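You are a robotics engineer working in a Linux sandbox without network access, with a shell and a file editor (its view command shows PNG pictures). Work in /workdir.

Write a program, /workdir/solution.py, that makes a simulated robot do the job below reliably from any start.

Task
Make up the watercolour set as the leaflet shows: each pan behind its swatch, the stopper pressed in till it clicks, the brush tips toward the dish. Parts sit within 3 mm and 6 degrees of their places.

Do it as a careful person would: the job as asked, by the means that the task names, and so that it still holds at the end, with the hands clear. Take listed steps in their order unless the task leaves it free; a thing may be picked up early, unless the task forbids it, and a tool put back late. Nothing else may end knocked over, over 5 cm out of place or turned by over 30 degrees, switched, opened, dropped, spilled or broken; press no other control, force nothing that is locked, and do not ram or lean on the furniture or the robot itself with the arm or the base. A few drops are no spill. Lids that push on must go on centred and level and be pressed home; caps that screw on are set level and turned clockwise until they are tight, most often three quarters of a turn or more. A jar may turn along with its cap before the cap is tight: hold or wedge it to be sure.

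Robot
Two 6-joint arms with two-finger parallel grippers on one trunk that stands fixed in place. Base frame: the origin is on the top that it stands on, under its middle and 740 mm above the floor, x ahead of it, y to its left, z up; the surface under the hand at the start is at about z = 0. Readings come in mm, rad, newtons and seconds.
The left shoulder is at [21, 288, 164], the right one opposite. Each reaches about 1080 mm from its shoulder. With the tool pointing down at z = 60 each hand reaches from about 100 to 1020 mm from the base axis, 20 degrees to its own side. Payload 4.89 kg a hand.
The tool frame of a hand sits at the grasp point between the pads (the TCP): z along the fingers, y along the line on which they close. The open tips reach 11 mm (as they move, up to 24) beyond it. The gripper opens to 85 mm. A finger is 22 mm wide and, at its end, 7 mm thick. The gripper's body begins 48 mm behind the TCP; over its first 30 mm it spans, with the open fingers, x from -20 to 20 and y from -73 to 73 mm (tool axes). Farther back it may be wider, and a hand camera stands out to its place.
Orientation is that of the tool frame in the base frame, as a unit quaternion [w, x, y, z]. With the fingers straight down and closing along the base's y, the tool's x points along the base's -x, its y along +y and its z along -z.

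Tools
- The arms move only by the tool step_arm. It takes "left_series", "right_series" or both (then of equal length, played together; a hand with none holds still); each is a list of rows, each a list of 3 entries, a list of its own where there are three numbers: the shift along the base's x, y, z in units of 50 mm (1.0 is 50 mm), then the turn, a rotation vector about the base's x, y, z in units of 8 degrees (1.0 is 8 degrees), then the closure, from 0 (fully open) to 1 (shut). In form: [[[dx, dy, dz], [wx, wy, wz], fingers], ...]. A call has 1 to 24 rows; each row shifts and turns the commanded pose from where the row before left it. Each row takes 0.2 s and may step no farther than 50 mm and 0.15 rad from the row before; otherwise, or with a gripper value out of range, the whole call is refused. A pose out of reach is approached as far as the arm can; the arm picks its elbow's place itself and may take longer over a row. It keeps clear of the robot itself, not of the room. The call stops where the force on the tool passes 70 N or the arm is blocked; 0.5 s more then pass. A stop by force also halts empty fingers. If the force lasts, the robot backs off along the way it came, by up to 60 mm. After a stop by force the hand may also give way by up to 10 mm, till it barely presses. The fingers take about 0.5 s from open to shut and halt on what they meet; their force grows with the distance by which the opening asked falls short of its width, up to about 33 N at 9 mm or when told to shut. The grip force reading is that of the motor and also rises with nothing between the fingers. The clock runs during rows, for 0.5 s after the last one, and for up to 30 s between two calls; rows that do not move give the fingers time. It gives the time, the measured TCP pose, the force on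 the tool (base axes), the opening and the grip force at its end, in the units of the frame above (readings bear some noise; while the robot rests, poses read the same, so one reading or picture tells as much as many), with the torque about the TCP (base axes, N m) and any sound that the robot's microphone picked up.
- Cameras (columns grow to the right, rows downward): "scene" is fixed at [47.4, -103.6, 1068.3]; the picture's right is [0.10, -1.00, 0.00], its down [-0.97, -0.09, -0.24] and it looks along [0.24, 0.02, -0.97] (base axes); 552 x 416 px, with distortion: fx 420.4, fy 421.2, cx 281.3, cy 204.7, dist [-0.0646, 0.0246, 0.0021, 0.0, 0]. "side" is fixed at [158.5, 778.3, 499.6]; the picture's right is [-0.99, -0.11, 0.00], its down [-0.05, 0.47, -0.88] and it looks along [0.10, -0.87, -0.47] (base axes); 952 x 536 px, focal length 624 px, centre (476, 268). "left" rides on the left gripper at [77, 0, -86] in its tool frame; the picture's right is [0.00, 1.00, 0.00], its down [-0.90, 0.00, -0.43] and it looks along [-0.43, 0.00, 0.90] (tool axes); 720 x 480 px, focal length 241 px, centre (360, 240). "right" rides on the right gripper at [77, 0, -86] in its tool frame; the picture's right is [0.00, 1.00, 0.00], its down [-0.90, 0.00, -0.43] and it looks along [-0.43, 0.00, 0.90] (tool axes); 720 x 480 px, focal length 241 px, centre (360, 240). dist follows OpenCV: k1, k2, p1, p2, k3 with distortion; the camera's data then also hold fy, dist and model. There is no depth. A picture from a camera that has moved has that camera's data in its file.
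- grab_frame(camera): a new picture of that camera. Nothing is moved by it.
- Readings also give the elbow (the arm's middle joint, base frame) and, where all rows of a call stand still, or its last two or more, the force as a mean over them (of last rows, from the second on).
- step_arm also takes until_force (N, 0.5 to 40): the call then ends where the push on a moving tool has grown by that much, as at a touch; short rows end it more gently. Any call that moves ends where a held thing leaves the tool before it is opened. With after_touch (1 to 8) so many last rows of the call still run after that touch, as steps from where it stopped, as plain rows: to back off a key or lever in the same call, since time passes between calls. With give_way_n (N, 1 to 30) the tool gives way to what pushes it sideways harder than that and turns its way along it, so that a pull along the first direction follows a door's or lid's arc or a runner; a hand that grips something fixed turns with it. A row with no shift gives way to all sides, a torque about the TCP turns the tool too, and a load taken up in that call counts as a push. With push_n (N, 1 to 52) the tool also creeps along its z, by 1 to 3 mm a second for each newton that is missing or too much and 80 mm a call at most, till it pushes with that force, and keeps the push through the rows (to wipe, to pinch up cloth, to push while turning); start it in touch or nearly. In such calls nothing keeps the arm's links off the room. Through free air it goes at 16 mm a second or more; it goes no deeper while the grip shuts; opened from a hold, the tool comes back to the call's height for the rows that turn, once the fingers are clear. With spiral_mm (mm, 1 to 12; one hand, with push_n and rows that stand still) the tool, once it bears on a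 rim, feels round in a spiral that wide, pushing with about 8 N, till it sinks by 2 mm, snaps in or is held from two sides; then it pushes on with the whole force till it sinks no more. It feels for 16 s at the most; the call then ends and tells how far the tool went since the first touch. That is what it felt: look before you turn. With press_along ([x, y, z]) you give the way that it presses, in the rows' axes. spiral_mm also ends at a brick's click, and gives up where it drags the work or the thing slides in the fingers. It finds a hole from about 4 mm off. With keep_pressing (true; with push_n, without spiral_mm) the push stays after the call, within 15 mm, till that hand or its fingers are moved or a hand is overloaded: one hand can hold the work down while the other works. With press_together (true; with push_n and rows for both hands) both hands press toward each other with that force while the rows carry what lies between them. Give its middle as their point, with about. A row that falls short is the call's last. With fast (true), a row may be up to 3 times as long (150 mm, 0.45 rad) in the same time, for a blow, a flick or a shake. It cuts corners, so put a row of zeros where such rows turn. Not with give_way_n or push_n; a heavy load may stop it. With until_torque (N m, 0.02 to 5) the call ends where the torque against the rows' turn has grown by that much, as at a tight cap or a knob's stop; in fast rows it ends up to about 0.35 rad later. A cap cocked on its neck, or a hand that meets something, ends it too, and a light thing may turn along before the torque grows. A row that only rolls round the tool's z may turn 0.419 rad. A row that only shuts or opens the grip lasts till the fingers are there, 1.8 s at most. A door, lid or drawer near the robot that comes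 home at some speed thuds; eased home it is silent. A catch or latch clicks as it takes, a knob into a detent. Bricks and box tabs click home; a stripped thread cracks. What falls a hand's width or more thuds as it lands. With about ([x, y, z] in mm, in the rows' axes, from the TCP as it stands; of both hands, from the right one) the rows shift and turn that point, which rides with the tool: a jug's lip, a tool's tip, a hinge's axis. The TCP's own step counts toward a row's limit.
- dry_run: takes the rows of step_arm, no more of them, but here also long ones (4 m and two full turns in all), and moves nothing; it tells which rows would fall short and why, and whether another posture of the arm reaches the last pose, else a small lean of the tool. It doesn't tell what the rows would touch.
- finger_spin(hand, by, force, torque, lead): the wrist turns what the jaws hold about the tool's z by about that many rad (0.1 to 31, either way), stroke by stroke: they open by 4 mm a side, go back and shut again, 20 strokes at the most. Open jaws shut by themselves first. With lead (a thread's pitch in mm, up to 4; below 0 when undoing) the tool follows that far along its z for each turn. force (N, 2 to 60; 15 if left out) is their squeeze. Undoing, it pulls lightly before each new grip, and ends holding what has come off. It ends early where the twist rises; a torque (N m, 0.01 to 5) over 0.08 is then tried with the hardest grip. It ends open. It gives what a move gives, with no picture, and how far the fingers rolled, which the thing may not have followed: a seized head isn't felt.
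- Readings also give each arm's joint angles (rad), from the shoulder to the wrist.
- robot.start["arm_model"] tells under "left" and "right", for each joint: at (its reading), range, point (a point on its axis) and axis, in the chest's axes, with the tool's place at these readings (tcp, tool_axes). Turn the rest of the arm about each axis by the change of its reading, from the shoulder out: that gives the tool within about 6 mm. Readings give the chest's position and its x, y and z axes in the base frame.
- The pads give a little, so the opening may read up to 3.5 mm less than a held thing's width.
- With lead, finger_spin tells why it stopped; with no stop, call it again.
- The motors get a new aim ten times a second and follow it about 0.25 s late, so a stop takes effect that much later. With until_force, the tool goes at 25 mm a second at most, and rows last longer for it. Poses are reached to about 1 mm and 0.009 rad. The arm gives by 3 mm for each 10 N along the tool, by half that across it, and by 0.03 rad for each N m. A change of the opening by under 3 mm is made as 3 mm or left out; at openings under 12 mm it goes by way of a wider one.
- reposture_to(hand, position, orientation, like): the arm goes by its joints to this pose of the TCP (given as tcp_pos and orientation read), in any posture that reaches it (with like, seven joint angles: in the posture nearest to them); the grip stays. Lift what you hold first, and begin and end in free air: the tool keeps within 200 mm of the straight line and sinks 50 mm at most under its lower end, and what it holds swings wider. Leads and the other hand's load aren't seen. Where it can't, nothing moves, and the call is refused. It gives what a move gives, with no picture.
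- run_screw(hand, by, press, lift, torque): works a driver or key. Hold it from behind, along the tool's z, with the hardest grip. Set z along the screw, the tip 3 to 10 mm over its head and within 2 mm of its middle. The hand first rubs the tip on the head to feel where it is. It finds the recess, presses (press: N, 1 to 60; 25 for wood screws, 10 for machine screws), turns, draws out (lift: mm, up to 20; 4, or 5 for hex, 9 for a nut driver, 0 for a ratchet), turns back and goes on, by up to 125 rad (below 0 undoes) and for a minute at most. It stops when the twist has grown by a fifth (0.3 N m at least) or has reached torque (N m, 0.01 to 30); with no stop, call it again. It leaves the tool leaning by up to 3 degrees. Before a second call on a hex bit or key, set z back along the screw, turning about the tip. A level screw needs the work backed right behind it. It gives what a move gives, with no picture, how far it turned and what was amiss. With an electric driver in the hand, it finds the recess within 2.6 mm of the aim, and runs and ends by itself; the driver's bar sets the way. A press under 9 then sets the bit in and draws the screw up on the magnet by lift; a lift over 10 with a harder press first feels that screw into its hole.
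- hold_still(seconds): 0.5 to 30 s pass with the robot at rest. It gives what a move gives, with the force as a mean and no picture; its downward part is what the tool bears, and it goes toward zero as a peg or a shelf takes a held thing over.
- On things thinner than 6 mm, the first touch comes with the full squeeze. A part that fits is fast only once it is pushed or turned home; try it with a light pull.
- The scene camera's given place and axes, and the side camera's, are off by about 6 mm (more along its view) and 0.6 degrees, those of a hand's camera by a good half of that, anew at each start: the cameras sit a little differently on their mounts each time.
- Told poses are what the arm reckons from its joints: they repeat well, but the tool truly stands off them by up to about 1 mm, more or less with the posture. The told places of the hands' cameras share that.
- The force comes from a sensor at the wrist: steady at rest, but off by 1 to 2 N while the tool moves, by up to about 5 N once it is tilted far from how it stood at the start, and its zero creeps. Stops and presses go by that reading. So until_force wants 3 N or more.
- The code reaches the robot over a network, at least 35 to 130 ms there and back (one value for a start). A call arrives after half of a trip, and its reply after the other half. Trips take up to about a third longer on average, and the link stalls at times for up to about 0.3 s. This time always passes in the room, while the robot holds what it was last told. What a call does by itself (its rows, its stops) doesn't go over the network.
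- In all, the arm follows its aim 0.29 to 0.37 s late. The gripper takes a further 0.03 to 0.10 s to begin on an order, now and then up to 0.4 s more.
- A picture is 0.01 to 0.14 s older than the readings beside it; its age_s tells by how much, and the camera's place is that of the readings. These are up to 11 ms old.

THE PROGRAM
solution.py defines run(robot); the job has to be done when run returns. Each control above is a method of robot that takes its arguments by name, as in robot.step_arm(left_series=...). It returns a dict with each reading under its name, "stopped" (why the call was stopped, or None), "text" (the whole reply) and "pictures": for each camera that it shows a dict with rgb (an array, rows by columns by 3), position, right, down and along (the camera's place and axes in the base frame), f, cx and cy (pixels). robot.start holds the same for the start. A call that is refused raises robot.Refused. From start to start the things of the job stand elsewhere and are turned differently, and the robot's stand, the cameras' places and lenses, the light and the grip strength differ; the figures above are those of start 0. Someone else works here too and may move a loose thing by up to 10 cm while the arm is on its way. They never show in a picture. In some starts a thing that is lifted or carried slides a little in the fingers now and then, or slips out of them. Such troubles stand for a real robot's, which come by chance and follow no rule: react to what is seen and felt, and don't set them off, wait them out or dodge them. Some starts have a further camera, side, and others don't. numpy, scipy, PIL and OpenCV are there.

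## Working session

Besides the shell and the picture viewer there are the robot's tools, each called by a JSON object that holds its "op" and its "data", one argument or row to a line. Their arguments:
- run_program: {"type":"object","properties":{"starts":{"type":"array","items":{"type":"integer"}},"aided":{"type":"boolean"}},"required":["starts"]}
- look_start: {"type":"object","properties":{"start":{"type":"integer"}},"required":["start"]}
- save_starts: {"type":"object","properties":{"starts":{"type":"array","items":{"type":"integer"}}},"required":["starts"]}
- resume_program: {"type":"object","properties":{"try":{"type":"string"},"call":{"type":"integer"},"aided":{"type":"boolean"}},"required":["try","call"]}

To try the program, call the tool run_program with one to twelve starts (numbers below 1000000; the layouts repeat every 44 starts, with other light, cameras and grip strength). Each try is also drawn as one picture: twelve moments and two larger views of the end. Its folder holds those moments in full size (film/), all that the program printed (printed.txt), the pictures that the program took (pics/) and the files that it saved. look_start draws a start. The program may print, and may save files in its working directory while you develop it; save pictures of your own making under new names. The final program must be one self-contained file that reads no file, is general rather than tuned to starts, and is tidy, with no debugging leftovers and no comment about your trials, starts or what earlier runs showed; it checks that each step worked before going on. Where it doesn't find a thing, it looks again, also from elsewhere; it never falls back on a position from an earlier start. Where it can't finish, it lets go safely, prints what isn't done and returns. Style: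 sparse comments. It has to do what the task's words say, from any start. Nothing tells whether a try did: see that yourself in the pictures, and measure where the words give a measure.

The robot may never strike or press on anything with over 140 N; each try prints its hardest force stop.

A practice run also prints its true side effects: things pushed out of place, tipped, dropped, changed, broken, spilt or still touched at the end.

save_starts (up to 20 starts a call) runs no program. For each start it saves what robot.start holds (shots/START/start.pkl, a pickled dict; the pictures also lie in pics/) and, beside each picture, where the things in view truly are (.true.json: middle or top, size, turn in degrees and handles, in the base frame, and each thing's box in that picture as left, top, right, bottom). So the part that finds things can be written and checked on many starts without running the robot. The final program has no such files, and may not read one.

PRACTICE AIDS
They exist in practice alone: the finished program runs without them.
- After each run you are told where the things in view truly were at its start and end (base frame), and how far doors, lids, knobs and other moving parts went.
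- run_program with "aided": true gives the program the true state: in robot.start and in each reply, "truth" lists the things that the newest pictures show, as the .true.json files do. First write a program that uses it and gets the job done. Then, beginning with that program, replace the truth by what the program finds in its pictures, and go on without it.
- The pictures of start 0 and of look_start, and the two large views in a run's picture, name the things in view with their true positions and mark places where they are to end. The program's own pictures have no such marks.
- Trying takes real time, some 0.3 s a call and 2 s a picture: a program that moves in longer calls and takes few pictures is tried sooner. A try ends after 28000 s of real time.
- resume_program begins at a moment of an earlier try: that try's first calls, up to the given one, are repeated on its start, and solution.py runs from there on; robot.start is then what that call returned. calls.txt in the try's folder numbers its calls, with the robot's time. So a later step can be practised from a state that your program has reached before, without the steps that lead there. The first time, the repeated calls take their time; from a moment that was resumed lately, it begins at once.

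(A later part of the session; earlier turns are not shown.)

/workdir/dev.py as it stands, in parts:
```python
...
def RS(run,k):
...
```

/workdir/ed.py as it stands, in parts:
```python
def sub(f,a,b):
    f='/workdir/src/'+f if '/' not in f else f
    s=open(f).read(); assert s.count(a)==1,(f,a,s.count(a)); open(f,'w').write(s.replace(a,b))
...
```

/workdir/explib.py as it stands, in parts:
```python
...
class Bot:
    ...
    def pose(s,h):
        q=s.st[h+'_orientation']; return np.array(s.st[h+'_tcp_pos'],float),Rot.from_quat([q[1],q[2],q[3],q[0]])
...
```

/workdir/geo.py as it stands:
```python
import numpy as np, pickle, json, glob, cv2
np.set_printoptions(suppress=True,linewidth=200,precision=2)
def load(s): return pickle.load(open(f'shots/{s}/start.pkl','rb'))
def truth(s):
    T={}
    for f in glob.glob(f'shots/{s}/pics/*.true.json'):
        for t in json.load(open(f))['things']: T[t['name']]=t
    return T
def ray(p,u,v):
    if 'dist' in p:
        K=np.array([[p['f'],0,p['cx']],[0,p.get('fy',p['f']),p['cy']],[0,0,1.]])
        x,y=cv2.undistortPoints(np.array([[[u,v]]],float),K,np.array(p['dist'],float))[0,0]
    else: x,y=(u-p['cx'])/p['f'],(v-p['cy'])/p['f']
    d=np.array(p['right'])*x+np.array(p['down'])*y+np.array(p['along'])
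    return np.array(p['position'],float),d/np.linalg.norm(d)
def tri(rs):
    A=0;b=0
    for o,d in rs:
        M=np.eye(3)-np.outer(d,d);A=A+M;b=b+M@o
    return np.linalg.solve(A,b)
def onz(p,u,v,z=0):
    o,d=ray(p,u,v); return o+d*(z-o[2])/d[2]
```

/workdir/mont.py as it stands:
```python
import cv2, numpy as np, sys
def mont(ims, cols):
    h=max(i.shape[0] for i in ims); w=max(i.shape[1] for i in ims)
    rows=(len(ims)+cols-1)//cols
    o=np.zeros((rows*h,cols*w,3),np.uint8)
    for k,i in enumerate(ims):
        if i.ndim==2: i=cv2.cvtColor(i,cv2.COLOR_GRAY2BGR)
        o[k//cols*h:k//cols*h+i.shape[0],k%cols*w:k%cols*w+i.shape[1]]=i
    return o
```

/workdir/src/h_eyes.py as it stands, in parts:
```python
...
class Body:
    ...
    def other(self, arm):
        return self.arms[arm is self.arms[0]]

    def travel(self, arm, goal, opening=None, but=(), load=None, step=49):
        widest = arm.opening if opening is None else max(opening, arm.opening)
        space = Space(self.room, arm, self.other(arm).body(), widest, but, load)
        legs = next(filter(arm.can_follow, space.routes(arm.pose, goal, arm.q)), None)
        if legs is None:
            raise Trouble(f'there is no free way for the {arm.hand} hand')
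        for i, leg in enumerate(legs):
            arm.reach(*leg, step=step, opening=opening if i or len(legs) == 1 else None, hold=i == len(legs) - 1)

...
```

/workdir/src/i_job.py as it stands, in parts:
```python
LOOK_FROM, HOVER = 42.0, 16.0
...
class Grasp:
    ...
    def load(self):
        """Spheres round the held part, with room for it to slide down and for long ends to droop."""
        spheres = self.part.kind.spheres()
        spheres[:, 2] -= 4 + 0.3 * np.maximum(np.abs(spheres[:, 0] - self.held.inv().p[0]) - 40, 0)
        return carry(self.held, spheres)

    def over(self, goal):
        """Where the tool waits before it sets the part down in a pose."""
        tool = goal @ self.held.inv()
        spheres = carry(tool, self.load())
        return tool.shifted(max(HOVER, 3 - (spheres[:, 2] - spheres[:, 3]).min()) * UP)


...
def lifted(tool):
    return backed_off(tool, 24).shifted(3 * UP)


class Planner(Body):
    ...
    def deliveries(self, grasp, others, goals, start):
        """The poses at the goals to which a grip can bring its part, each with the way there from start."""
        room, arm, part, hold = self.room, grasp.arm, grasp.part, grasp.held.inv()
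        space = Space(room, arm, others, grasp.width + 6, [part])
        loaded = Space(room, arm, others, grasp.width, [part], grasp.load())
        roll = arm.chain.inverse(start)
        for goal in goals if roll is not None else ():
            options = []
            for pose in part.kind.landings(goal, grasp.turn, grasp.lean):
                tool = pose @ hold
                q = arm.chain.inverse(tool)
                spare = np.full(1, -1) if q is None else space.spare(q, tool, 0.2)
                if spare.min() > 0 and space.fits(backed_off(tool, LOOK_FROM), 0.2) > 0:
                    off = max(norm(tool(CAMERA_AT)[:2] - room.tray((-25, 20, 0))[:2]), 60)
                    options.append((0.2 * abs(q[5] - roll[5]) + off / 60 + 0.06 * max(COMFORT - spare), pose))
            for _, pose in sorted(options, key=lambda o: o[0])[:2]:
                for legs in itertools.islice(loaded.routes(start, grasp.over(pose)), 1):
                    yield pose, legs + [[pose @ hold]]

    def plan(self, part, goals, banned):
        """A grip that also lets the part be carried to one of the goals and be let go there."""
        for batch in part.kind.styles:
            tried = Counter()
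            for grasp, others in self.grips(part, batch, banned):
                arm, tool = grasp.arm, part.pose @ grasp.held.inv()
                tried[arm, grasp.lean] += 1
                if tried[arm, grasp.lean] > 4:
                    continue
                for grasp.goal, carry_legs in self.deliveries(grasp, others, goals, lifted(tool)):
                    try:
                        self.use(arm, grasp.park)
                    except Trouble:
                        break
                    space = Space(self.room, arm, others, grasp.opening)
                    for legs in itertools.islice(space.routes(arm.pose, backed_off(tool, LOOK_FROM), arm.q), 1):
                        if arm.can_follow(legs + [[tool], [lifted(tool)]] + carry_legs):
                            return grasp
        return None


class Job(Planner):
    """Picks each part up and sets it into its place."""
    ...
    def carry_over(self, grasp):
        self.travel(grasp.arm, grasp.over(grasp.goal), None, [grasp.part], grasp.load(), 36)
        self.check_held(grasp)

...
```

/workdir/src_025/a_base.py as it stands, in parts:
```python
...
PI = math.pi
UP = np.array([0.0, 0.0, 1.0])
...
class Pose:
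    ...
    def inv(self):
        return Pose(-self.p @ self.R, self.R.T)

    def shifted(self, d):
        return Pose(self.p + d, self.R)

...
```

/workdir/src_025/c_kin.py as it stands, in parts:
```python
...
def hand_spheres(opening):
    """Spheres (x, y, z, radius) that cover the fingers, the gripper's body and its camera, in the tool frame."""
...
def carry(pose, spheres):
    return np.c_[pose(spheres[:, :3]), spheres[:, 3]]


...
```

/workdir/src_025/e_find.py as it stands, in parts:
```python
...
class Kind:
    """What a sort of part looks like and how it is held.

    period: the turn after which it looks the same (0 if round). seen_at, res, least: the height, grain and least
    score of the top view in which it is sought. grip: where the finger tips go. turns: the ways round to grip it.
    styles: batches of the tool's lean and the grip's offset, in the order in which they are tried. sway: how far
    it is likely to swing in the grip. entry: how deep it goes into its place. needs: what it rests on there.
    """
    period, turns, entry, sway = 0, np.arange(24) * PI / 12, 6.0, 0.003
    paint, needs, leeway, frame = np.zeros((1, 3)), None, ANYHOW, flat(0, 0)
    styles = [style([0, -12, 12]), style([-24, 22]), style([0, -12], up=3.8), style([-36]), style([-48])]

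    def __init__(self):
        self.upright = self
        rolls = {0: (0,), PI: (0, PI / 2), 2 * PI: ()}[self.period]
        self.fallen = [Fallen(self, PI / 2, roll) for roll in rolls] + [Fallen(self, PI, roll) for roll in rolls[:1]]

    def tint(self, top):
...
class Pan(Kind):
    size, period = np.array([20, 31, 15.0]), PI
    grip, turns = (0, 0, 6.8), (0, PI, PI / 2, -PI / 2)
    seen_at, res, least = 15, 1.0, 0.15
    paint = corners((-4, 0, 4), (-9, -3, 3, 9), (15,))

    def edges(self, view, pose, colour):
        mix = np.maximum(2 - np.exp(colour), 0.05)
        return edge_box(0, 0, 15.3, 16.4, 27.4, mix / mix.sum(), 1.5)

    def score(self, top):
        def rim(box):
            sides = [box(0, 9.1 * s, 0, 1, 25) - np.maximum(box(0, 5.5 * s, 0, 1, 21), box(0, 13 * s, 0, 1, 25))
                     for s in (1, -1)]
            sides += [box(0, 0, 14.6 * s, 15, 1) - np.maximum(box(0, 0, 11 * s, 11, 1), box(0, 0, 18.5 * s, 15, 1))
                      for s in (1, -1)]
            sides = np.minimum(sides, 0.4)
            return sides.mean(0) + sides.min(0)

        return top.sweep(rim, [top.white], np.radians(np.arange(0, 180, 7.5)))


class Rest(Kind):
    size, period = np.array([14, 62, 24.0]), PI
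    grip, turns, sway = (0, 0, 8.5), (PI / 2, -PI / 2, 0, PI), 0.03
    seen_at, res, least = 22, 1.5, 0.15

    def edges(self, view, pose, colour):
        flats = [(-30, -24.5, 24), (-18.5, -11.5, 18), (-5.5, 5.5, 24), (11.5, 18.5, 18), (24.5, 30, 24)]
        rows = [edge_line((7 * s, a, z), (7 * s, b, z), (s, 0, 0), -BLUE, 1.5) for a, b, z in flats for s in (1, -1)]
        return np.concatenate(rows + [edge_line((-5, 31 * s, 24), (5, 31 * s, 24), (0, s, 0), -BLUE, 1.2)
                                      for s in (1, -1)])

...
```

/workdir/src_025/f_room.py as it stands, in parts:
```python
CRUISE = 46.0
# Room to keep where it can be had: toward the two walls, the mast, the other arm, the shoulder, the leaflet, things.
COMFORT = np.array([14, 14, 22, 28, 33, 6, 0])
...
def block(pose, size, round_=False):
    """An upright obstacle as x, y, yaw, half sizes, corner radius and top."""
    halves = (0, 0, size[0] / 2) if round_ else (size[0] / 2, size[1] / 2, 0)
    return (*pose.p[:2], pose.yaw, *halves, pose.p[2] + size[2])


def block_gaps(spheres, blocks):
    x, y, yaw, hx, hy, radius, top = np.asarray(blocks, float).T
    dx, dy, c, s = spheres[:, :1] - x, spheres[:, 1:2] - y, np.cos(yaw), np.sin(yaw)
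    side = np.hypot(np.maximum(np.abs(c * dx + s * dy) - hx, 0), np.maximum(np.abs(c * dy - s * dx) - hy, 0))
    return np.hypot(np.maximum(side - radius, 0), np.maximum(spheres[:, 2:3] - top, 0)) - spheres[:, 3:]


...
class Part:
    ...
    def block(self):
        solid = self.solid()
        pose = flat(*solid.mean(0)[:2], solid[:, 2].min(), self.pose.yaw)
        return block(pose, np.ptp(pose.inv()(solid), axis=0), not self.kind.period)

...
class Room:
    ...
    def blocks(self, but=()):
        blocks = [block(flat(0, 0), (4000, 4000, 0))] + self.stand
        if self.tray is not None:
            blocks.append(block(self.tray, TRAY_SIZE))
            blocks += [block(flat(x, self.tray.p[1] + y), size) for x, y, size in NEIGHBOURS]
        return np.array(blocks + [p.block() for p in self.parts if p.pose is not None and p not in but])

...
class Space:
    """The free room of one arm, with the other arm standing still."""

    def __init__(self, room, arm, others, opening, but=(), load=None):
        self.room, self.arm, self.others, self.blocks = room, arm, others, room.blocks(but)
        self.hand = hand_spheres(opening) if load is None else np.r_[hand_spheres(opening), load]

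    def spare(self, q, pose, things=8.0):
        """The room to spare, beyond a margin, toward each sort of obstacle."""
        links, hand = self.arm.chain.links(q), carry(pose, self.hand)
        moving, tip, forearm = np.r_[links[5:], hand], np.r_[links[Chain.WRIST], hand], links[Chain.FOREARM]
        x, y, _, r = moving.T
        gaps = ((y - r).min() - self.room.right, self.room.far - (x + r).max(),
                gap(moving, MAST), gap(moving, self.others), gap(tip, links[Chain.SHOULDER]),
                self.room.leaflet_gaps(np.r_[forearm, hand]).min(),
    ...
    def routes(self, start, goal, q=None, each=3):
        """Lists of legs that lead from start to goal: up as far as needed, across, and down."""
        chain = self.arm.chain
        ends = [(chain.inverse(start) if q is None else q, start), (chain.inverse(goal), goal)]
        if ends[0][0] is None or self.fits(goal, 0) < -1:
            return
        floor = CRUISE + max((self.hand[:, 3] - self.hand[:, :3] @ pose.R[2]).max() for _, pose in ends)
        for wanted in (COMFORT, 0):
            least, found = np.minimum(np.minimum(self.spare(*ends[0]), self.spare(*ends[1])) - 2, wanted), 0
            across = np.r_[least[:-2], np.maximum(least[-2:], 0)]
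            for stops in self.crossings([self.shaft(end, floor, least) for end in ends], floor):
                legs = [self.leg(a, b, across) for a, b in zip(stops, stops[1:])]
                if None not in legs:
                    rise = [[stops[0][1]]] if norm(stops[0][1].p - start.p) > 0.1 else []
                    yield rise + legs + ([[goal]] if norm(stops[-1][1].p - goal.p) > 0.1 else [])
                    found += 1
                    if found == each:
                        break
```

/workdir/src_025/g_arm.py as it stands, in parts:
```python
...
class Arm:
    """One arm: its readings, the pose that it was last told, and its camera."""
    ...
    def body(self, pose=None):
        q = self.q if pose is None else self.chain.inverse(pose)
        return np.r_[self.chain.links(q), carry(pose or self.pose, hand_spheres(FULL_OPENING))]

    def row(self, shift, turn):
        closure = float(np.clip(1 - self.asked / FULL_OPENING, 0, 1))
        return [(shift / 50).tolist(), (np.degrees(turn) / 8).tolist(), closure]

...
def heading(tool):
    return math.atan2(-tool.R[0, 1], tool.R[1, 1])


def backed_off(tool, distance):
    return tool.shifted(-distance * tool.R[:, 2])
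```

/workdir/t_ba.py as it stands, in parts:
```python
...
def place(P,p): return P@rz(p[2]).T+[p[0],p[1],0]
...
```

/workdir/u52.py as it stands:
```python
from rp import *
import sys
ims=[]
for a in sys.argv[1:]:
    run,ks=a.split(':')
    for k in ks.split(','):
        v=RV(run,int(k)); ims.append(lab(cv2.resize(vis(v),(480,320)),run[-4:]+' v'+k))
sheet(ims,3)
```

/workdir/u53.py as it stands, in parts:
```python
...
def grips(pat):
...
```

View /workdir/v/a.png

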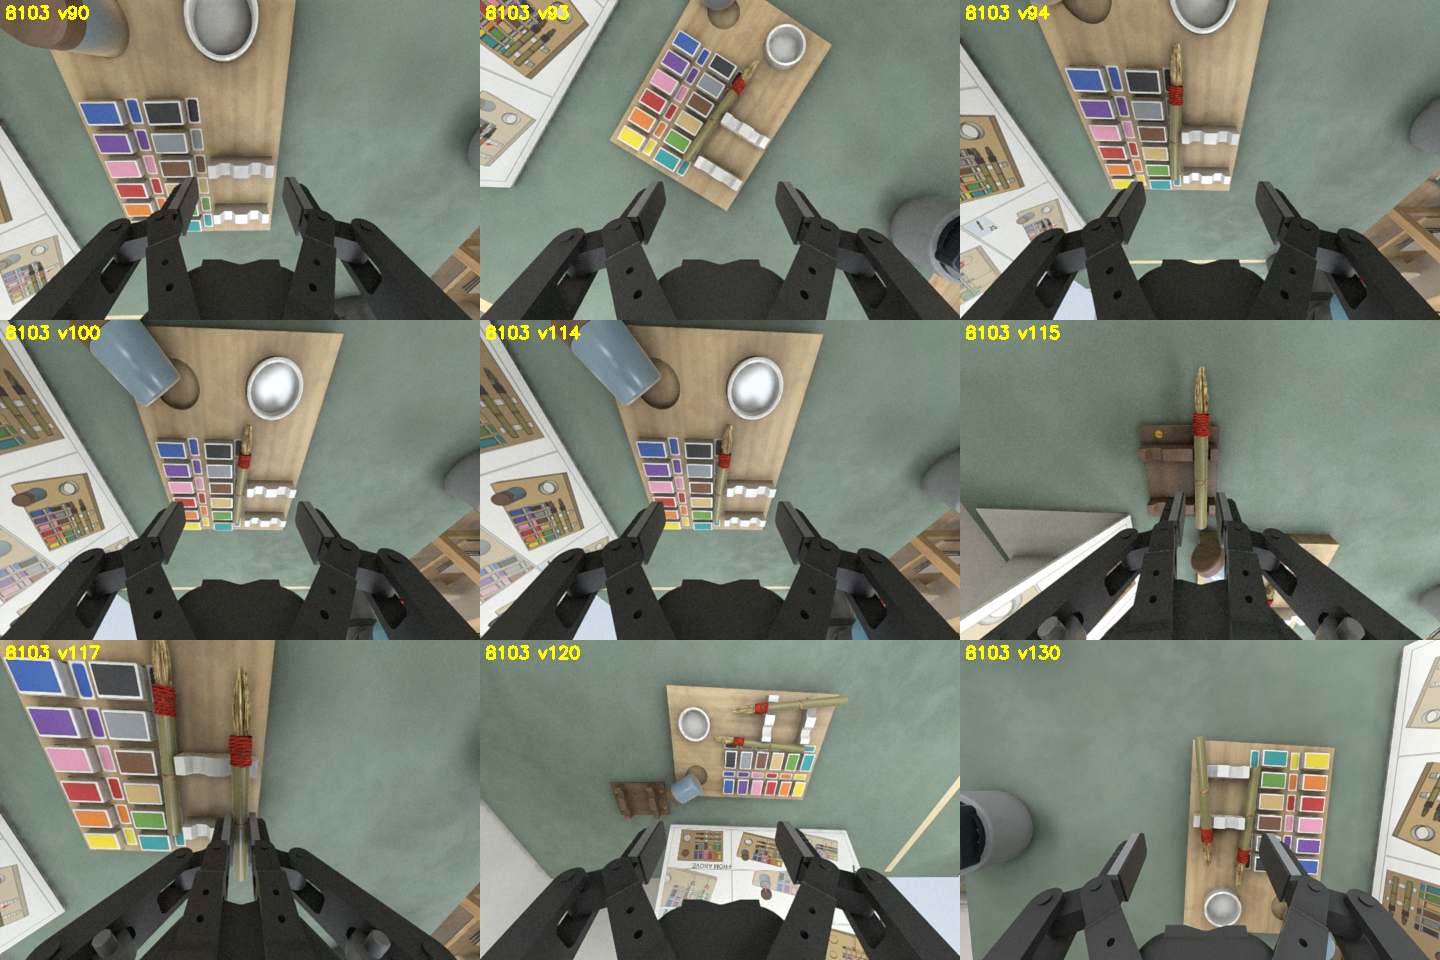

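```bash
cd /workdir && python u52.py 026_start8103:91,92,93 && cat rp.py dev.py | head -120; ls runs/026_start8103/film; grep -n "55[2-9]\.\|56[0-9]\.\|57[0-9]\." runs/026_start8103/calls.txt | head -40
```

```text
from dev import *
import re
def picks(pattern):
    """(run, snapshot, name, key, pre, held, [hover], seated)"""
    out=[]
    for d in sorted(glob.glob('runs/'+pattern)):
        cur=None
        for l in open(d+'/printed.txt'):
            v=re.findall(r'\[v(\d+)\]',l); s=re.findall(r'\[s(\d+)\]',l)
            t=re.sub(r'\[[vs]\d+\] ','',l).strip()
            if v: lastv=int(v[-1])
            if s: lasts=int(s[-1])
            if m:=re.match(r'plan (.*?) (\(.*?\)) ',t):
                cur=dict(run=d[5:],snap=lasts,name=m[1],key=eval(m[2]),pre=None,held=None,hover=[],seated=None,ends=[]); out.append(cur)
            elif cur is None: continue
            elif t.startswith('pre '): cur['pre']=lastv
            elif t.startswith('held '): cur['held']=lastv
            elif t.startswith('hand '): cur['hover'].append(lastv)
            elif t.startswith('seated '): cur['seated']=lastv
            elif m:=re.match(r'down .*? end \[(.*?)\]',t): cur['ends'].append(np.array(m[1].split(),float))
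    return out
def part_of(c):
    J=RS(c['run'],c['snap']); return J,[p for p in J.room.parts if p.name==c['name']][0]
def show(v,kind,pose,colour,r=45,N=400,reach=2):
    e=kind.edges(v,pose,colour); m=match_edges(v,e,pose,reach); miss=m.linearise(pose)[0]
    P=pose([0,0,kind.size[2]/2]); c=v.project(P); rr=r*v.f[0]/v.local(P)[2]; S=N/(2*rr); im=crop(v,P,r,N)
    T=lambda uv:tuple(((uv-c+rr)*S).round().astype(int))
    for p,s in zip(pose(e[:,:3]),v.sees(pose(e[:,:3]))): cv2.circle(im,T(v.project(p)),1,(255,0,0) if s else (0,0,255),-1)
    for uv,k in zip(m.pixels,miss): cv2.circle(im,T(uv),1,(0,255,0) if abs(k)<0.9 else (255,255,0),-1)
    return im
def sheet(ims,n=4,f='v/a.png'):
    ims=list(ims)
    while len(ims)%n: ims.append(ims[0]*0)
    save(f,np.vstack([np.hstack(ims[i:i+n]) for i in range(0,len(ims),n)]))
def lab(im,s): cv2.putText(im,s,(5,18),0,0.55,(255,255,0),2); return im
import glob,pickle,sys,time
for f in sorted(glob.glob('/workdir/src/*.py')): exec(compile(open(f).read(),f,'exec'))
import geo
from mont import mont
np.set_printoptions(suppress=True,linewidth=200,precision=2)
def L(f): return pickle.load(open(f,'rb'))
def save(f,im): cv2.imwrite(f,np.clip(im,0,255).astype(np.uint8)[...,::-1] if im.ndim==3 else np.clip(im,0,255).astype(np.uint8))
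RUNS={0:'runs/005_start0'}; RUNS.update({s:f'runs/006_start{s}' for s in (1,5,9,11,14,15,19,20,25,30)})
def survey_views(s):
    d=geo.load(s); ch={h:Chain(d['arm_model'][h],d['chest position'],d['chest axes']) for h in HANDS}; V=[]; gain={}
    q={h:ch[h].inverse(Pose([380,400 if h=='left' else -380,330],pointing_down())) for h in HANDS}; park=dict(q)
    for k in range(12):
        h=HANDS[k//6]; p=L(f'{RUNS[s]}/s{k}.pkl'); v=View(p,h,np.zeros(6),85,MAST,gain.get(h)); gain[h]=v.gain
        qq=dict(park); qq[h]=q[h]=ch[h].inverse(v.tool); v.links=np.r_[ch['left'].links(qq['left']),ch['right'].links(qq['right']),MAST]; V.append(v)
    return V
def cal_views(s):
    V=survey_views(s); p,yaw,m=L('cal.pkl')[s]
    for v in V: v.set_mount(m[v.hand])
    return V,flat(p[0],p[1],0,yaw),m
def img_of(T): return np.clip(T.rgb*120,0,255).astype(np.uint8)[::-1].copy()
def dbg(*a): print(*[round(float(x),2) if isinstance(x,(float,np.floating)) else x for x in a])
def RV(run,k):
    p,h,m,o,l,g,lf=L(glob.glob(f'runs/{run}/v{k:03d}.pkl')[0]); p['rgb']=cv2.imdecode(p['rgb'],1)
    return View(p,h,m,o,l.astype(float),g,None if lf is None else Pose(*lf))
def vis(v): return (255*np.clip(v.img/2.1,0,1)**0.8).astype(np.uint8)
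def RS(run,k):
    d=L(glob.glob(f'runs/{run}/s{k:03d}.pkl')[0]); P=lambda t:None if t is None else Pose(*t)
    class R: start=d['start']
    J=Job(R); r=J.room; r.tray,r.leaflet,r.far,r.right,r.stand=P(d['tray']),P(d['leaflet']),d['far'],d['right'],d['stand']
    for p,(a,b,c) in zip(r.parts,d['parts']): p.pose,p.placed,p.colour,p.doubted=P(a),b,c,a is None
    for a,(q,pose,o,pk,m,g) in zip(J.arms,d['arms']): a.q,a.pose,a.aim,a.opening,a.parked,a.mount,a.gain=q,P(pose),P(pose),o,pk,m,g
    for p,k in zip(r.parts,d.get('lies',[])): p.kind=([p.kind]+p.kind.fallen)[k]
    J.active=J.arms[d['active']]
    return J
def crop(v,P,r_mm,N=400,pts=None):
    c=v.project(np.array(P,float)); r=r_mm*v.f[0]/v.local(np.array(P,float))[2]
    x0,y0=c[0]-r,c[1]-r; S=N/(2*r)
    M=np.array([[S,0,-S*x0],[0,S,-S*y0]])
    im=cv2.warpAffine(vis(v),M,(N,N),flags=cv2.INTER_CUBIC)
    if pts is not None:
        for p in v.project(pts): cv2.circle(im,tuple((M@np.r_[p,1]).round().astype(int)),1,(255,0,0),-1)
    return im
00_0s.png
01_63s.png
02_101s.png
03_163s.png
04_258s.png
05_401s.png
06_552s.png
07_766s.png
08_976s.png
09_1207s.png
10_1409s.png
11_1679s.png
481:481 552.1 s step_arm
482:482 552.2 s grab_frame
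483:483 552.4 s dry_run
484:484 552.5 s dry_run
485:485 553.4 s step_arm
486:486 555.6 s step_arm
487:487 556.7 s step_arm
488:488 556.7 s grab_frame
489:489 557.8 s step_arm
490:490 559.5 s step_arm
491:491 560.3 s step_arm
492:492 561.8 s step_arm
493:493 561.8 s grab_frame
494:494 563.3 s step_arm
495:495 563.4 s dry_run
496:496 567.2 s step_arm
497:497 568.6 s step_arm
498:498 570.1 s step_arm
499:499 571.5 s step_arm
500:500 571.7 s dry_run
501:501 573.5 s step_arm
502:502 573.6 s grab_frame
503:503 573.8 s dry_run
504:504 576.2 s step_arm
505:505 576.3 s grab_frame
1169:1169 1552.0 s dry_run
1170:1170 1555.0 s step_arm
1171:1171 1555.1 s grab_frame
1172:1172 1556.3 s dry_run
1173:1173 1558.0 s step_arm
1174:1174 1558.0 s grab_frame
1175:1175 1559.4 s dry_run
1176:1176 1561.0 s step_arm
1177:1177 1561.1 s grab_frame
1178:1178 1563.9 s dry_run
1179:1179 1565.5 s step_arm
1180:1180 1565.6 s grab_frame
1181:1181 1567.8 s dry_run
1182:1182 1571.3 s step_arm
1183:1183 1571.3 s grab_frame
```

View /workdir/v/a.png

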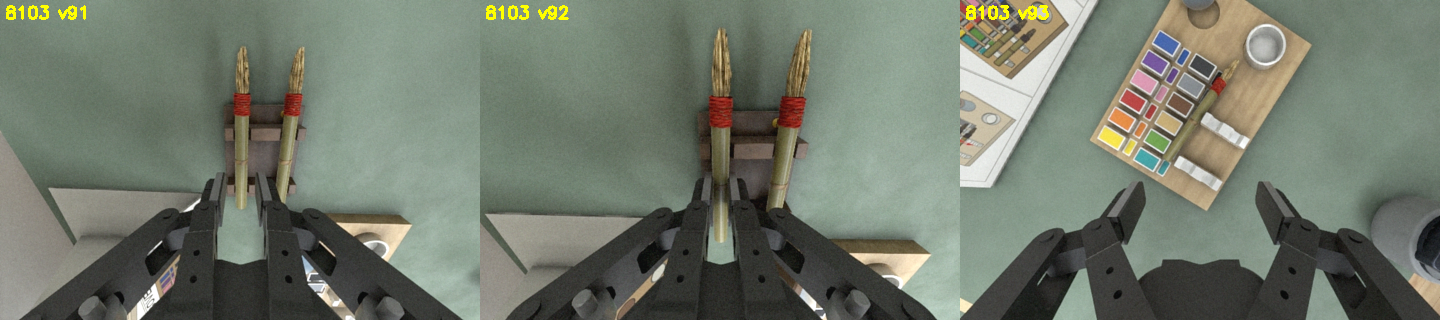

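```bash
cd /workdir && cat > u56.py <<'EOF'
from rp import *
Arm.can_follow=lambda s,l:True
Job.use=lambda s,a,p=0:None
J=RS('026_start8103',21); r=J.room; part=[p for p in r.parts if p.name=='back brush'][0]
g=J.plan(part,[r.tray@part.place],set()); print(g.key, part.pose.p, np.degrees(part.pose.yaw), g.goal.p)
arm=g.arm; tool=part.pose@g.held.inv()
sp=Space(r,arm,J.other(arm).body(),11.5,[part],g.load())
legs=next(sp.routes(lifted(tool),g.over(g.goal)))
st=[p for p in r.parts if p.name in('stopper','pot')]; B=[p.block() for p in st]; print(np.array(B))
print('start',lifted(tool).p)
for leg in legs:
    print('leg')
    for p in leg: print('  ',p.p,round(np.degrees(heading(p))),block_gaps(carry(p,sp.hand),B).min().round(1))
EOF
python u56.py; sed -n 480,502p runs/026_start8103/calls.txt
```

```text
('right', 180, 0) [ 489.71 -251.8    18.  ] -89.44622040455735 [318.59  36.34  30.  ]
[[404.66 -86.62  -1.57   0.     0.    20.    54.  ]
 [404.66 -86.62  -1.57   0.     0.    20.7   66.  ]]
start [ 489.49 -229.8    65.24]
leg
   [ 489.49 -229.8   117.04] 91 101.8
leg
   [ 480.75 -191.    117.04] 90 70.7
   [ 468.42 -152.3   117.04] 90 45.8
   [ 452.44 -114.03  117.04] 90 34.1
   [432.81 -76.55 117.04] 90 26.8
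   [409.54 -40.22 117.04] 90 18.3
   [382.68  -5.39 117.04] 90 10.4
   [352.32  27.58 117.04] 90 31.3
   [318.58  58.34 117.04] 90 73.8
leg
   [318.58  58.34  66.24] 90 72.7
480 550.3 s step_arm
481 552.1 s step_arm
482 552.2 s grab_frame
483 552.4 s dry_run
484 552.5 s dry_run
485 553.4 s step_arm
486 555.6 s step_arm
487 556.7 s step_arm
488 556.7 s grab_frame
489 557.8 s step_arm
490 559.5 s step_arm
491 560.3 s step_arm
492 561.8 s step_arm
493 561.8 s grab_frame
494 563.3 s step_arm
495 563.4 s dry_run
496 567.2 s step_arm
497 568.6 s step_arm
498 570.1 s step_arm
499 571.5 s step_arm
500 571.7 s dry_run
501 573.5 s step_arm
502 573.6 s grab_frame
```

```bash
cd /workdir && cat > solution.py <<'EOF'
def run(robot):
    print({k: v for k, v in robot.start.items() if k.startswith('right') or k in ('t', 'heard')})
    robot.grab_frame(camera='scene')
    robot.grab_frame(camera='right')
EOF
```

```text
(no output)
```

{"op": "resume_program", "data": {
  "try": "026_start8103",
  "call": 496
}}

```text
start 8103: the program ran to its end; ended at 567 s after 2 calls; force stops 0; side effects: paint brush2 is still touched; picture: runs/029_start8103/film.png
truly, at the start (base frame, mm): yellow paint pan middle [339.0, 185.0, 8.0], turned -86.0 degrees; orange paint pan middle [208.0, 96.0, 8.0], turned -117.0 degrees; red paint pan middle [491.0, 280.0, 8.0], turned 66.0 degrees; pink paint pan middle [467.0, 225.0, 8.0], turned -81.0 degrees; purple paint pan middle [499.0, 166.0, 8.0], turned -65.0 degrees; blue paint pan middle [234.0, 245.0, 8.0], turned -67.0 degrees; teal paint pan middle [379.0, 283.0, 8.0], turned -114.0 degrees; green paint pan middle [403.0, 215.0, 8.0], turned 46.0 degrees; beige paint pan middle [296.0, 253.0, 8.0], turned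 -98.0 degrees; brown paint pan middle [318.0, 323.0, 8.0], turned -35.0 degrees; grey paint pan middle [267.0, 166.0, 8.0], turned -132.0 degrees; black paint pan middle [353.0, 231.0, 8.0], turned -97.0 degrees; mixing dish middle [175.0, -215.0, 9.0], turned 121.0 degrees; water pot middle [367.0, -215.0, 21.0], turned 155.0 degrees; brush rest middle [475.0, -54.0, 12.0], turned -2.0 degrees; small cane brush middle [443.0, -252.0, 24.0], turned -90.0 degrees
truly, at the end (base frame, mm): yellow paint pan middle [427.0, 91.0, 20.0], turned 88.0 degrees; orange paint pan middle [426.0, 65.0, 20.0], turned 88.0 degrees; red paint pan middle [425.0, 38.0, 20.0], turned 88.0 degrees; pink paint pan middle [424.0, 11.0, 20.0], turned -92.0 degrees; purple paint pan middle [423.0, -16.0, 20.0], turned -92.0 degrees; blue paint pan middle [422.0, -43.0, 20.0], turned -92.0 degrees; teal paint pan middle [375.0, 93.0, 20.0], turned -92.0 degrees; green paint pan middle [374.0, 66.0, 20.0], turned 88.0 degrees; beige paint pan middle [373.0, 39.0, 20.0], turned -92.0 degrees; brown paint pan middle [372.0, 12.0, 20.0], turned -92.0 degrees; grey paint pan middle [372.0, -15.0, 20.0], turned 88.0 degrees; black paint pan middle [370.0, -42.0, 20.0], turned -92.0 degrees; mixing dish middle [316.0, -101.0, 21.0], turned -43.0 degrees; water pot middle [422.0, -120.0, 37.0], turned -139.0 degrees; brush rest middle [308.0, 14.0, 24.0], turned 88.0 degrees; small cane brush middle [443.0, -252.0, 24.0], turned -90.0 degrees
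{'t': 567.2, 'right_tcp_pos': [351.6, 27.0, 116.3], 'right_orientation': [0.009, 0.709, -0.705, 0.0], 'right_contact_force': [-0.4, 0.0, -0.3], 'right_moment': [0.0, -0.06, 0.0], 'right_opening': 11.5, 'right_grip_force': 39.9, 'right_joint angles': [0.74, 0.227, 0.0, 1.934, 2.142, 1.573, -0.836], 'right_elbow': [125.9, -350.8, 578.0], "right joints allow a turn about the tool's z of": [3.84, -2.094]}
```

{"op": "resume_program", "data": {
  "try": "026_start8103",
  "call": 494
}}

```text
start 8103: the program ran to its end; ended at 563 s after 2 calls; force stops 0; side effects: paint brush2 is still touched; picture: runs/030_start8103/film.png
truly, at the start (base frame, mm): yellow paint pan middle [339.0, 185.0, 8.0], turned -86.0 degrees; orange paint pan middle [208.0, 96.0, 8.0], turned -117.0 degrees; red paint pan middle [491.0, 280.0, 8.0], turned 66.0 degrees; pink paint pan middle [467.0, 225.0, 8.0], turned -81.0 degrees; purple paint pan middle [499.0, 166.0, 8.0], turned -65.0 degrees; blue paint pan middle [234.0, 245.0, 8.0], turned -67.0 degrees; teal paint pan middle [379.0, 283.0, 8.0], turned -114.0 degrees; green paint pan middle [403.0, 215.0, 8.0], turned 46.0 degrees; beige paint pan middle [296.0, 253.0, 8.0], turned -98.0 degrees; brown paint pan middle [318.0, 323.0, 8.0], turned -35.0 degrees; grey paint pan middle [267.0, 166.0, 8.0], turned -132.0 degrees; black paint pan middle [353.0, 231.0, 8.0], turned -97.0 degrees; mixing dish middle [175.0, -215.0, 9.0], turned 121.0 degrees; water pot middle [367.0, -215.0, 21.0], turned 155.0 degrees; brush rest middle [475.0, -54.0, 12.0], turned -2.0 degrees; small cane brush middle [443.0, -252.0, 24.0], turned -90.0 degrees
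truly, at the end (base frame, mm): yellow paint pan middle [427.0, 91.0, 20.0], turned 88.0 degrees; orange paint pan middle [426.0, 65.0, 20.0], turned 88.0 degrees; red paint pan middle [425.0, 38.0, 20.0], turned 88.0 degrees; pink paint pan middle [424.0, 11.0, 20.0], turned -92.0 degrees; purple paint pan middle [423.0, -16.0, 20.0], turned -92.0 degrees; blue paint pan middle [422.0, -43.0, 20.0], turned -92.0 degrees; teal paint pan middle [375.0, 93.0, 20.0], turned -92.0 degrees; green paint pan middle [374.0, 66.0, 20.0], turned 88.0 degrees; beige paint pan middle [373.0, 39.0, 20.0], turned -92.0 degrees; brown paint pan middle [372.0, 12.0, 20.0], turned -92.0 degrees; grey paint pan middle [372.0, -15.0, 20.0], turned 88.0 degrees; black paint pan middle [370.0, -42.0, 20.0], turned -92.0 degrees; mixing dish middle [316.0, -101.0, 21.0], turned -43.0 degrees; water pot middle [422.0, -120.0, 37.0], turned -139.0 degrees; brush rest middle [308.0, 14.0, 24.0], turned 88.0 degrees; small cane brush middle [443.0, -252.0, 24.0], turned -90.0 degrees
{'t': 563.3, 'right_tcp_pos': [488.7, -229.9, 65.0], 'right_orientation': [-0.005, -0.706, 0.708, 0.0], 'right_contact_force': [-0.3, 0.1, -0.5], 'right_moment': [0.0, -0.03, -0.02], 'right_opening': 11.5, 'right_grip_force': 39.9, 'right_joint angles': [0.131, 0.171, 0.0, 2.176, 2.34, 1.576, -1.436], 'right_elbow': [130.9, -403.8, 583.0], "right joints allow a turn about the tool's z of": [4.363, -1.571]}
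```

```bash
cd /workdir && ls runs/029_start8103/pics runs/029_start8103/film
```

```text
runs/029_start8103/film:
00_0s.png
01_26s.png
02_63s.png
03_96s.png
04_122s.png
05_155s.png
06_193s.png
07_245s.png
08_307s.png
09_401s.png
10_495s.png
11_567s.png

runs/029_start8103/pics:
542_scene.json
542_scene.png
543_right.json
543_right.png
```

```bash
cd /workdir && cat > u57.py <<'EOF'
from rp import *
Arm.can_follow=lambda s,l:True
Job.use=lambda s,a,p=0:None
J=RS('026_start8103',21); r=J.room; part=[p for p in r.parts if p.name=='back brush'][0]
g=J.plan(part,[r.tray@part.place],set()); print(g.key, part.pose.p, np.degrees(part.pose.yaw), g.goal.p)
arm=g.arm; tool=part.pose@g.held.inv()
sp=Space(r,arm,J.other(arm).body(),max(g.opening,arm.opening))
legs=next(sp.routes(arm.pose,backed_off(tool,LOOK_FROM),arm.q))
st=[p for p in r.parts if p.name in('stopper','pot')]; B=[p.block() for p in st]; print(np.array(B))
print('start',arm.pose.p,np.degrees(heading(arm.pose)),arm.opening,arm.q)
prev=arm.pose
for leg in legs:
    print('leg')
    for p in leg:
        gs=block_gaps(carry(p,sp.hand),B).min(1)
        print('  ',p.p,round(np.degrees(heading(p))),gs.min().round(1),sp.hand[gs.argmin()], 'at 25:',block_gaps(carry(p,hand_spheres(25)),B).min().round(1))
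EOF
python u57.py
```

```text
('right', 180, 0) [ 489.71 -251.8    18.  ] -89.44622040455735 [318.59  36.34  30.  ]
[[404.66 -86.62  -1.57   0.     0.    20.    54.  ]
 [404.66 -86.62  -1.57   0.     0.    20.7   66.  ]]
start [303.9  24.2  78.3] 89.68432475750754 68.0 [ 0.79  0.21  2.08  2.31  1.54 -0.78]
leg
   [303.9  24.2  90.3] 90 96.9 [  8.   -37.5   12.35   4.  ] at 25: 105.1
leg
   [321.7   11.06  90.43] 90 76.9 [  8.   -37.5   12.35   4.  ] at 25: 86.4
   [355.25 -17.27  90.69] 90 39.7 [  8.   -37.5   12.35   4.  ] at 25: 45.8
   [385.86 -48.13  90.95] 90 15.6 [  8.   -37.5   12.35   4.  ] at 25: 7.5
   [413.35 -81.24  91.21] 90 11.1 [ 8.   37.5  12.35  4.  ] at 25: 1.3
   [ 437.57 -116.28   91.46] 90 9.3 [-8.   37.5  12.35  4.  ] at 25: 4.8
   [ 458.39 -152.94   91.72] 90 38.1 [-8.   37.5  12.35  4.  ] at 25: 45.1
   [ 475.71 -190.89   91.98] 90 78.6 [-8.   37.5  12.35  4.  ] at 25: 86.4
   [ 489.49 -229.8    92.24] 91 119.6 [-8.   37.5  12.35  4.  ] at 25: 125.8
leg
   [ 489.49 -229.8    80.24] 91 117.3 [ -5.    43.   -25.65  13.  ] at 25: 121.6
```

View /workdir/runs/030_start8103/film.png

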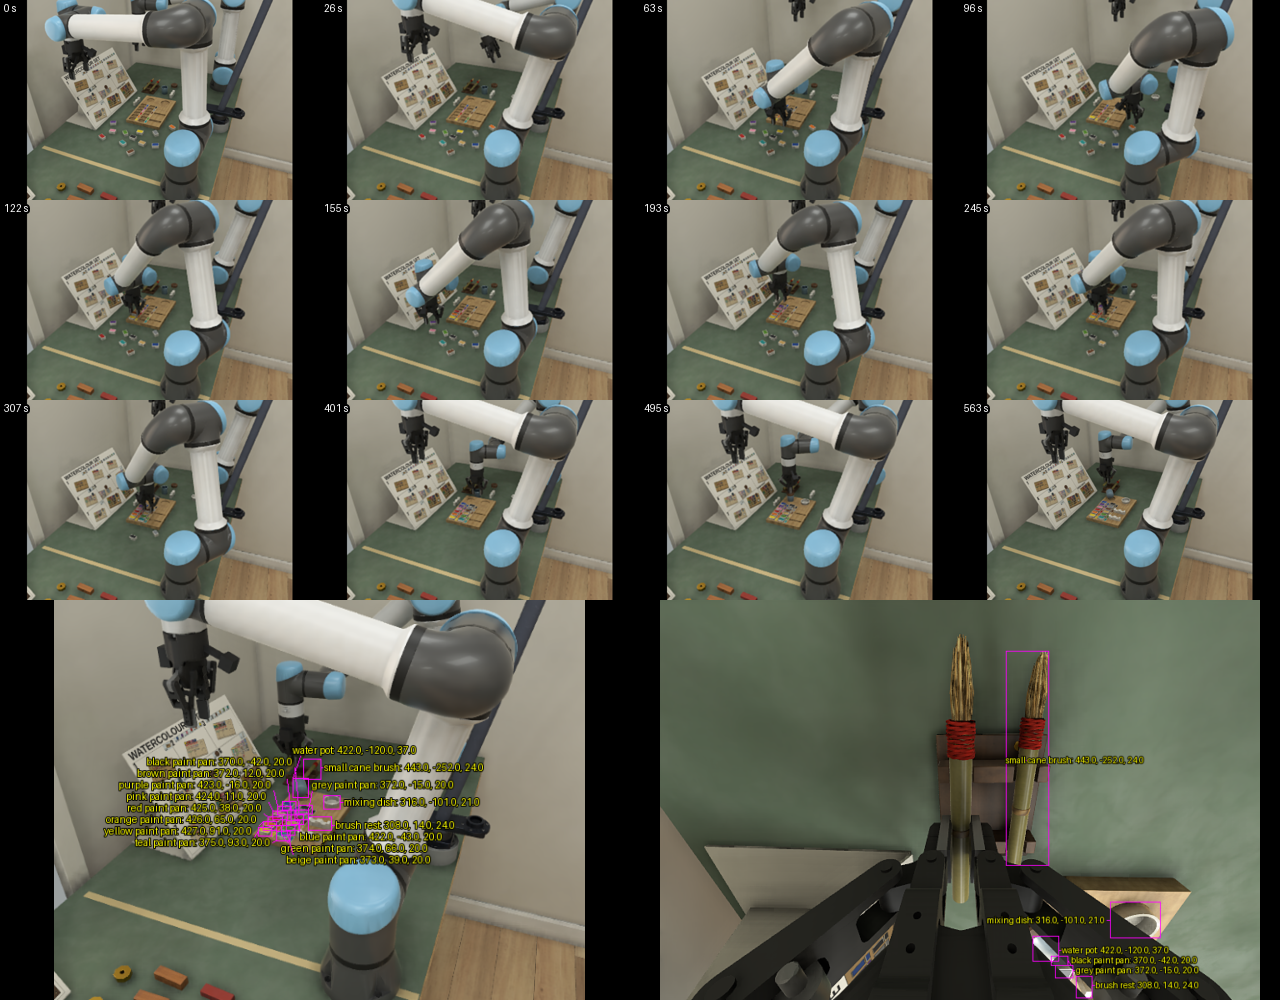

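```bash
cd /workdir && cat ed.py && cat > /tmp/e1.py <<'EOF'
import sys; sys.path.insert(0,'/workdir')
from ed import *
sub('src/f_room.py',"CRUISE = 46.0","CRUISE = 52.0")
sub('src/f_room.py','''    """The free room of one arm, with the other arm standing still."""

    def __init__(self, room, arm, others, opening, but=(), load=None):
        self.room, self.arm, self.others, self.blocks = room, arm, others, room.blocks(but)
        self.hand = hand_spheres(opening) if load is None else np.r_[hand_spheres(opening), load]
''','''    """The free room of one arm, at one or several openings of its fingers, with the other arm standing still."""

    def __init__(self, room, arm, others, openings, but=(), load=np.zeros((0, 4))):
        self.room, self.arm, self.others, self.blocks = room, arm, others, room.blocks(but)
        self.hand = np.concatenate([*map(hand_spheres, np.unique(openings)), load])
''')
sub('src/f_room.py','''        for wanted in (COMFORT, 0):
            least, found = np.minimum(np.minimum(self.spare(*ends[0]), self.spare(*ends[1])) - 2, wanted), 0
            across = np.r_[least[:-2], np.maximum(least[-2:], 0)]
''','''        for wanted, over_things in ((COMFORT, 8), (0, 0)):
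            least, found = np.minimum(np.minimum(self.spare(*ends[0]), self.spare(*ends[1])) - 2, wanted), 0
            across = np.r_[least[:-2], max(least[-2], 0), over_things]
''')
sub('src/h_eyes.py','''    def travel(self, arm, goal, opening=None, but=(), load=None, step=49):
        widest = arm.opening if opening is None else max(opening, arm.opening)
        space = Space(self.room, arm, self.other(arm).body(), widest, but, load)
''','''    def travel(self, arm, goal, opening=None, step=49, **carried):
        space = Space(self.room, arm, self.other(arm).body(), arm.openings_to(opening), **carried)
''')
sub('src/g_arm.py','''    def row(self, shift, turn):''','''    def openings_to(self, opening):
        """The openings that the fingers pass through on their way to one; the tips reach farther as they shut."""
        return np.linspace(self.opening, self.opening if opening is None else opening, 3)

    def row(self, shift, turn):''')
sub('src/i_job.py',"space = Space(self.room, arm, others, grasp.opening)\n","space = Space(self.room, arm, others, arm.openings_to(grasp.opening))\n")
sub('src/i_job.py',"self.travel(grasp.arm, grasp.over(grasp.goal), None, [grasp.part], grasp.load(), 36)","self.travel(grasp.arm, grasp.over(grasp.goal), step=36, but=[grasp.part], load=grasp.load())")
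sub('src/i_job.py',"spare = np.full(1, -1) if q is None else space.spare(q, tool, 0.2)","spare = np.full(1, -1) if q is None else space.spare(q, tool.shifted(part.kind.drop * UP), 0.2)")
sub('src/e_find.py','''    it is likely to swing in the grip. entry: how deep it goes into its place. needs: what it rests on there.
    """
    period, turns, entry, sway = 0, np.arange(24) * PI / 12, 6.0, 0.003''','''    it is likely to swing in the grip. entry: how deep it goes into its place. needs: what it rests on there.
    drop: how far over its seat it may be let go, where the finger tips come down on the tray first.
    """
    period, turns, entry, drop, sway = 0, np.arange(24) * PI / 12, 6.0, 0.0, 0.003''')
sub('src/e_find.py',"grip, turns = (0, 0, 6.8), (0, PI, PI / 2, -PI / 2)","grip, turns, drop = (0, 0, 5.0), (0, PI, PI / 2, -PI / 2), 1.8")
sub('src/e_find.py',"grip, turns, sway = (0, 0, 8.5), (PI / 2, -PI / 2, 0, PI), 0.03","grip, turns, sway = (0, 0, 7.2), (PI / 2, -PI / 2, 0, PI), 0.03")
EOF
python /tmp/e1.py && grep -n "travel(" src/*.py && cat t9.py && python - <<'EOF'
import sys; sys.path.insert(0,'/workdir')
from u53 import *
from collections import Counter
G=grips(['016','019','020','025'])
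print(Counter(c['name'].split()[-1] for c in G))
for c in G:
    if c['lost']: print(c['run'],c['name'],c['key'],c['op'],c['f'],c['at'])
EOF
```

```text
def sub(f,a,b):
    f='/workdir/src/'+f if '/' not in f else f
    s=open(f).read(); assert s.count(a)==1,(f,a,s.count(a)); open(f,'w').write(s.replace(a,b))
def between(f,a,b,new):
    f='/workdir/src/'+f if '/' not in f else f
    s=open(f).read(); assert s.count(a)==1,(f,a,s.count(a)); i=s.index(a); j=len(s) if b is None else s.index(b,i)
    open(f,'w').write(s[:i]+new+s[j:])
src/h_eyes.py:30:    def travel(self, arm, goal, opening=None, step=49, **carried):
src/h_eyes.py:45:                        self.travel(other, other.parks[way])
src/h_eyes.py:47:                    self.travel(arm, arm.parks[park])
src/h_eyes.py:74:                    self.travel(arm, pose, FULL_OPENING)
src/h_eyes.py:102:                self.travel(arm, pose, FULL_OPENING)
src/i_job.py:148:        self.travel(arm, backed_off(part.pose @ hold, LOOK_FROM), grasp.opening)
src/i_job.py:199:        self.travel(grasp.arm, grasp.over(grasp.goal), step=36, but=[grasp.part], load=grasp.load())
src/i_job.py:277:        self.travel(arm, tool.shifted(16 * UP), 0)
exec(open('dev.py').read())
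_d=dbg
for s in map(int,sys.argv[1:]):
    class R: start=geo.load(s)
    J=Job(R); Arm.can_follow=lambda s,l:True; J.use=lambda a,p=0:None; V=survey_views(s); J.look_round=lambda:V; dbg=lambda *a:None
    t=time.time(); J.survey(); print('START',s,round(time.time()-t,1),[p.name for p in J.room.parts if p.pose is None])
    for a in J.arms: a.pose=a.parks[0]; a.q=a.chain.inverse(a.pose); a.parked=0
    out=[]
    for p in J.room.parts:
        if p.pose is None: continue
        t=time.time(); g=J.plan(p,[J.room.tray@p.place],set())
        if g is None: out.append(f'\n   !!{p.name} {p.pose.p[:2].round()} {np.degrees(p.pose.yaw):.0f} NONE ({time.time()-t:.1f}s)\n')
        else:
            out.append(f'{p.name.split()[0]}:{g.arm.hand[0]}'+(f' park{g.park}' if g.park else '')+(f' lean{np.degrees(g.lean):.0f}@{p.pose.p[:2].round()}' if g.lean else '')+(' X' if p.kind.period and abs(np.sin(g.turn))>.5 else '')+(' tight' if g.opening-p.kind.width(g.turn)<10 else '')+(f' ({time.time()-t:.1f}s)' if time.time()-t>1 else ''))
            J.active=g.arm; J.other(g.arm).parked=g.park; g.arm.parked=None
        p.placed=True; J.room.set_tray(J.room.tray)
    print(', '.join(out))
Counter({'pan': 593, 'rest': 102, 'brush': 96, 'pot': 50, 'dish': 48, 'stopper': 48})
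016_start23 right rest ('right', -90, 0) 14.1 [ 0.2 -0.7 -1. ] [-0.03 -0.12  0.19]
020_start67 pot ('right', 45, 0) 39.6 [-1.   0.1  3.7] [-0.37  0.02  0.36]
025_start8006 left rest ('right', -90, 0) 14.1 [-0.1  0.2  0.6] [0.72 0.52 0.16]
025_start8006 right rest ('left', 90, 0) 14.1 [0.5 0.2 0.4] [-0.   -0.24 -0.08]
025_start8007 left rest ('right', -90, 0) 13.9 [-0.2  0.1 -0.1] [-0.35  0.03 -0.53]
```

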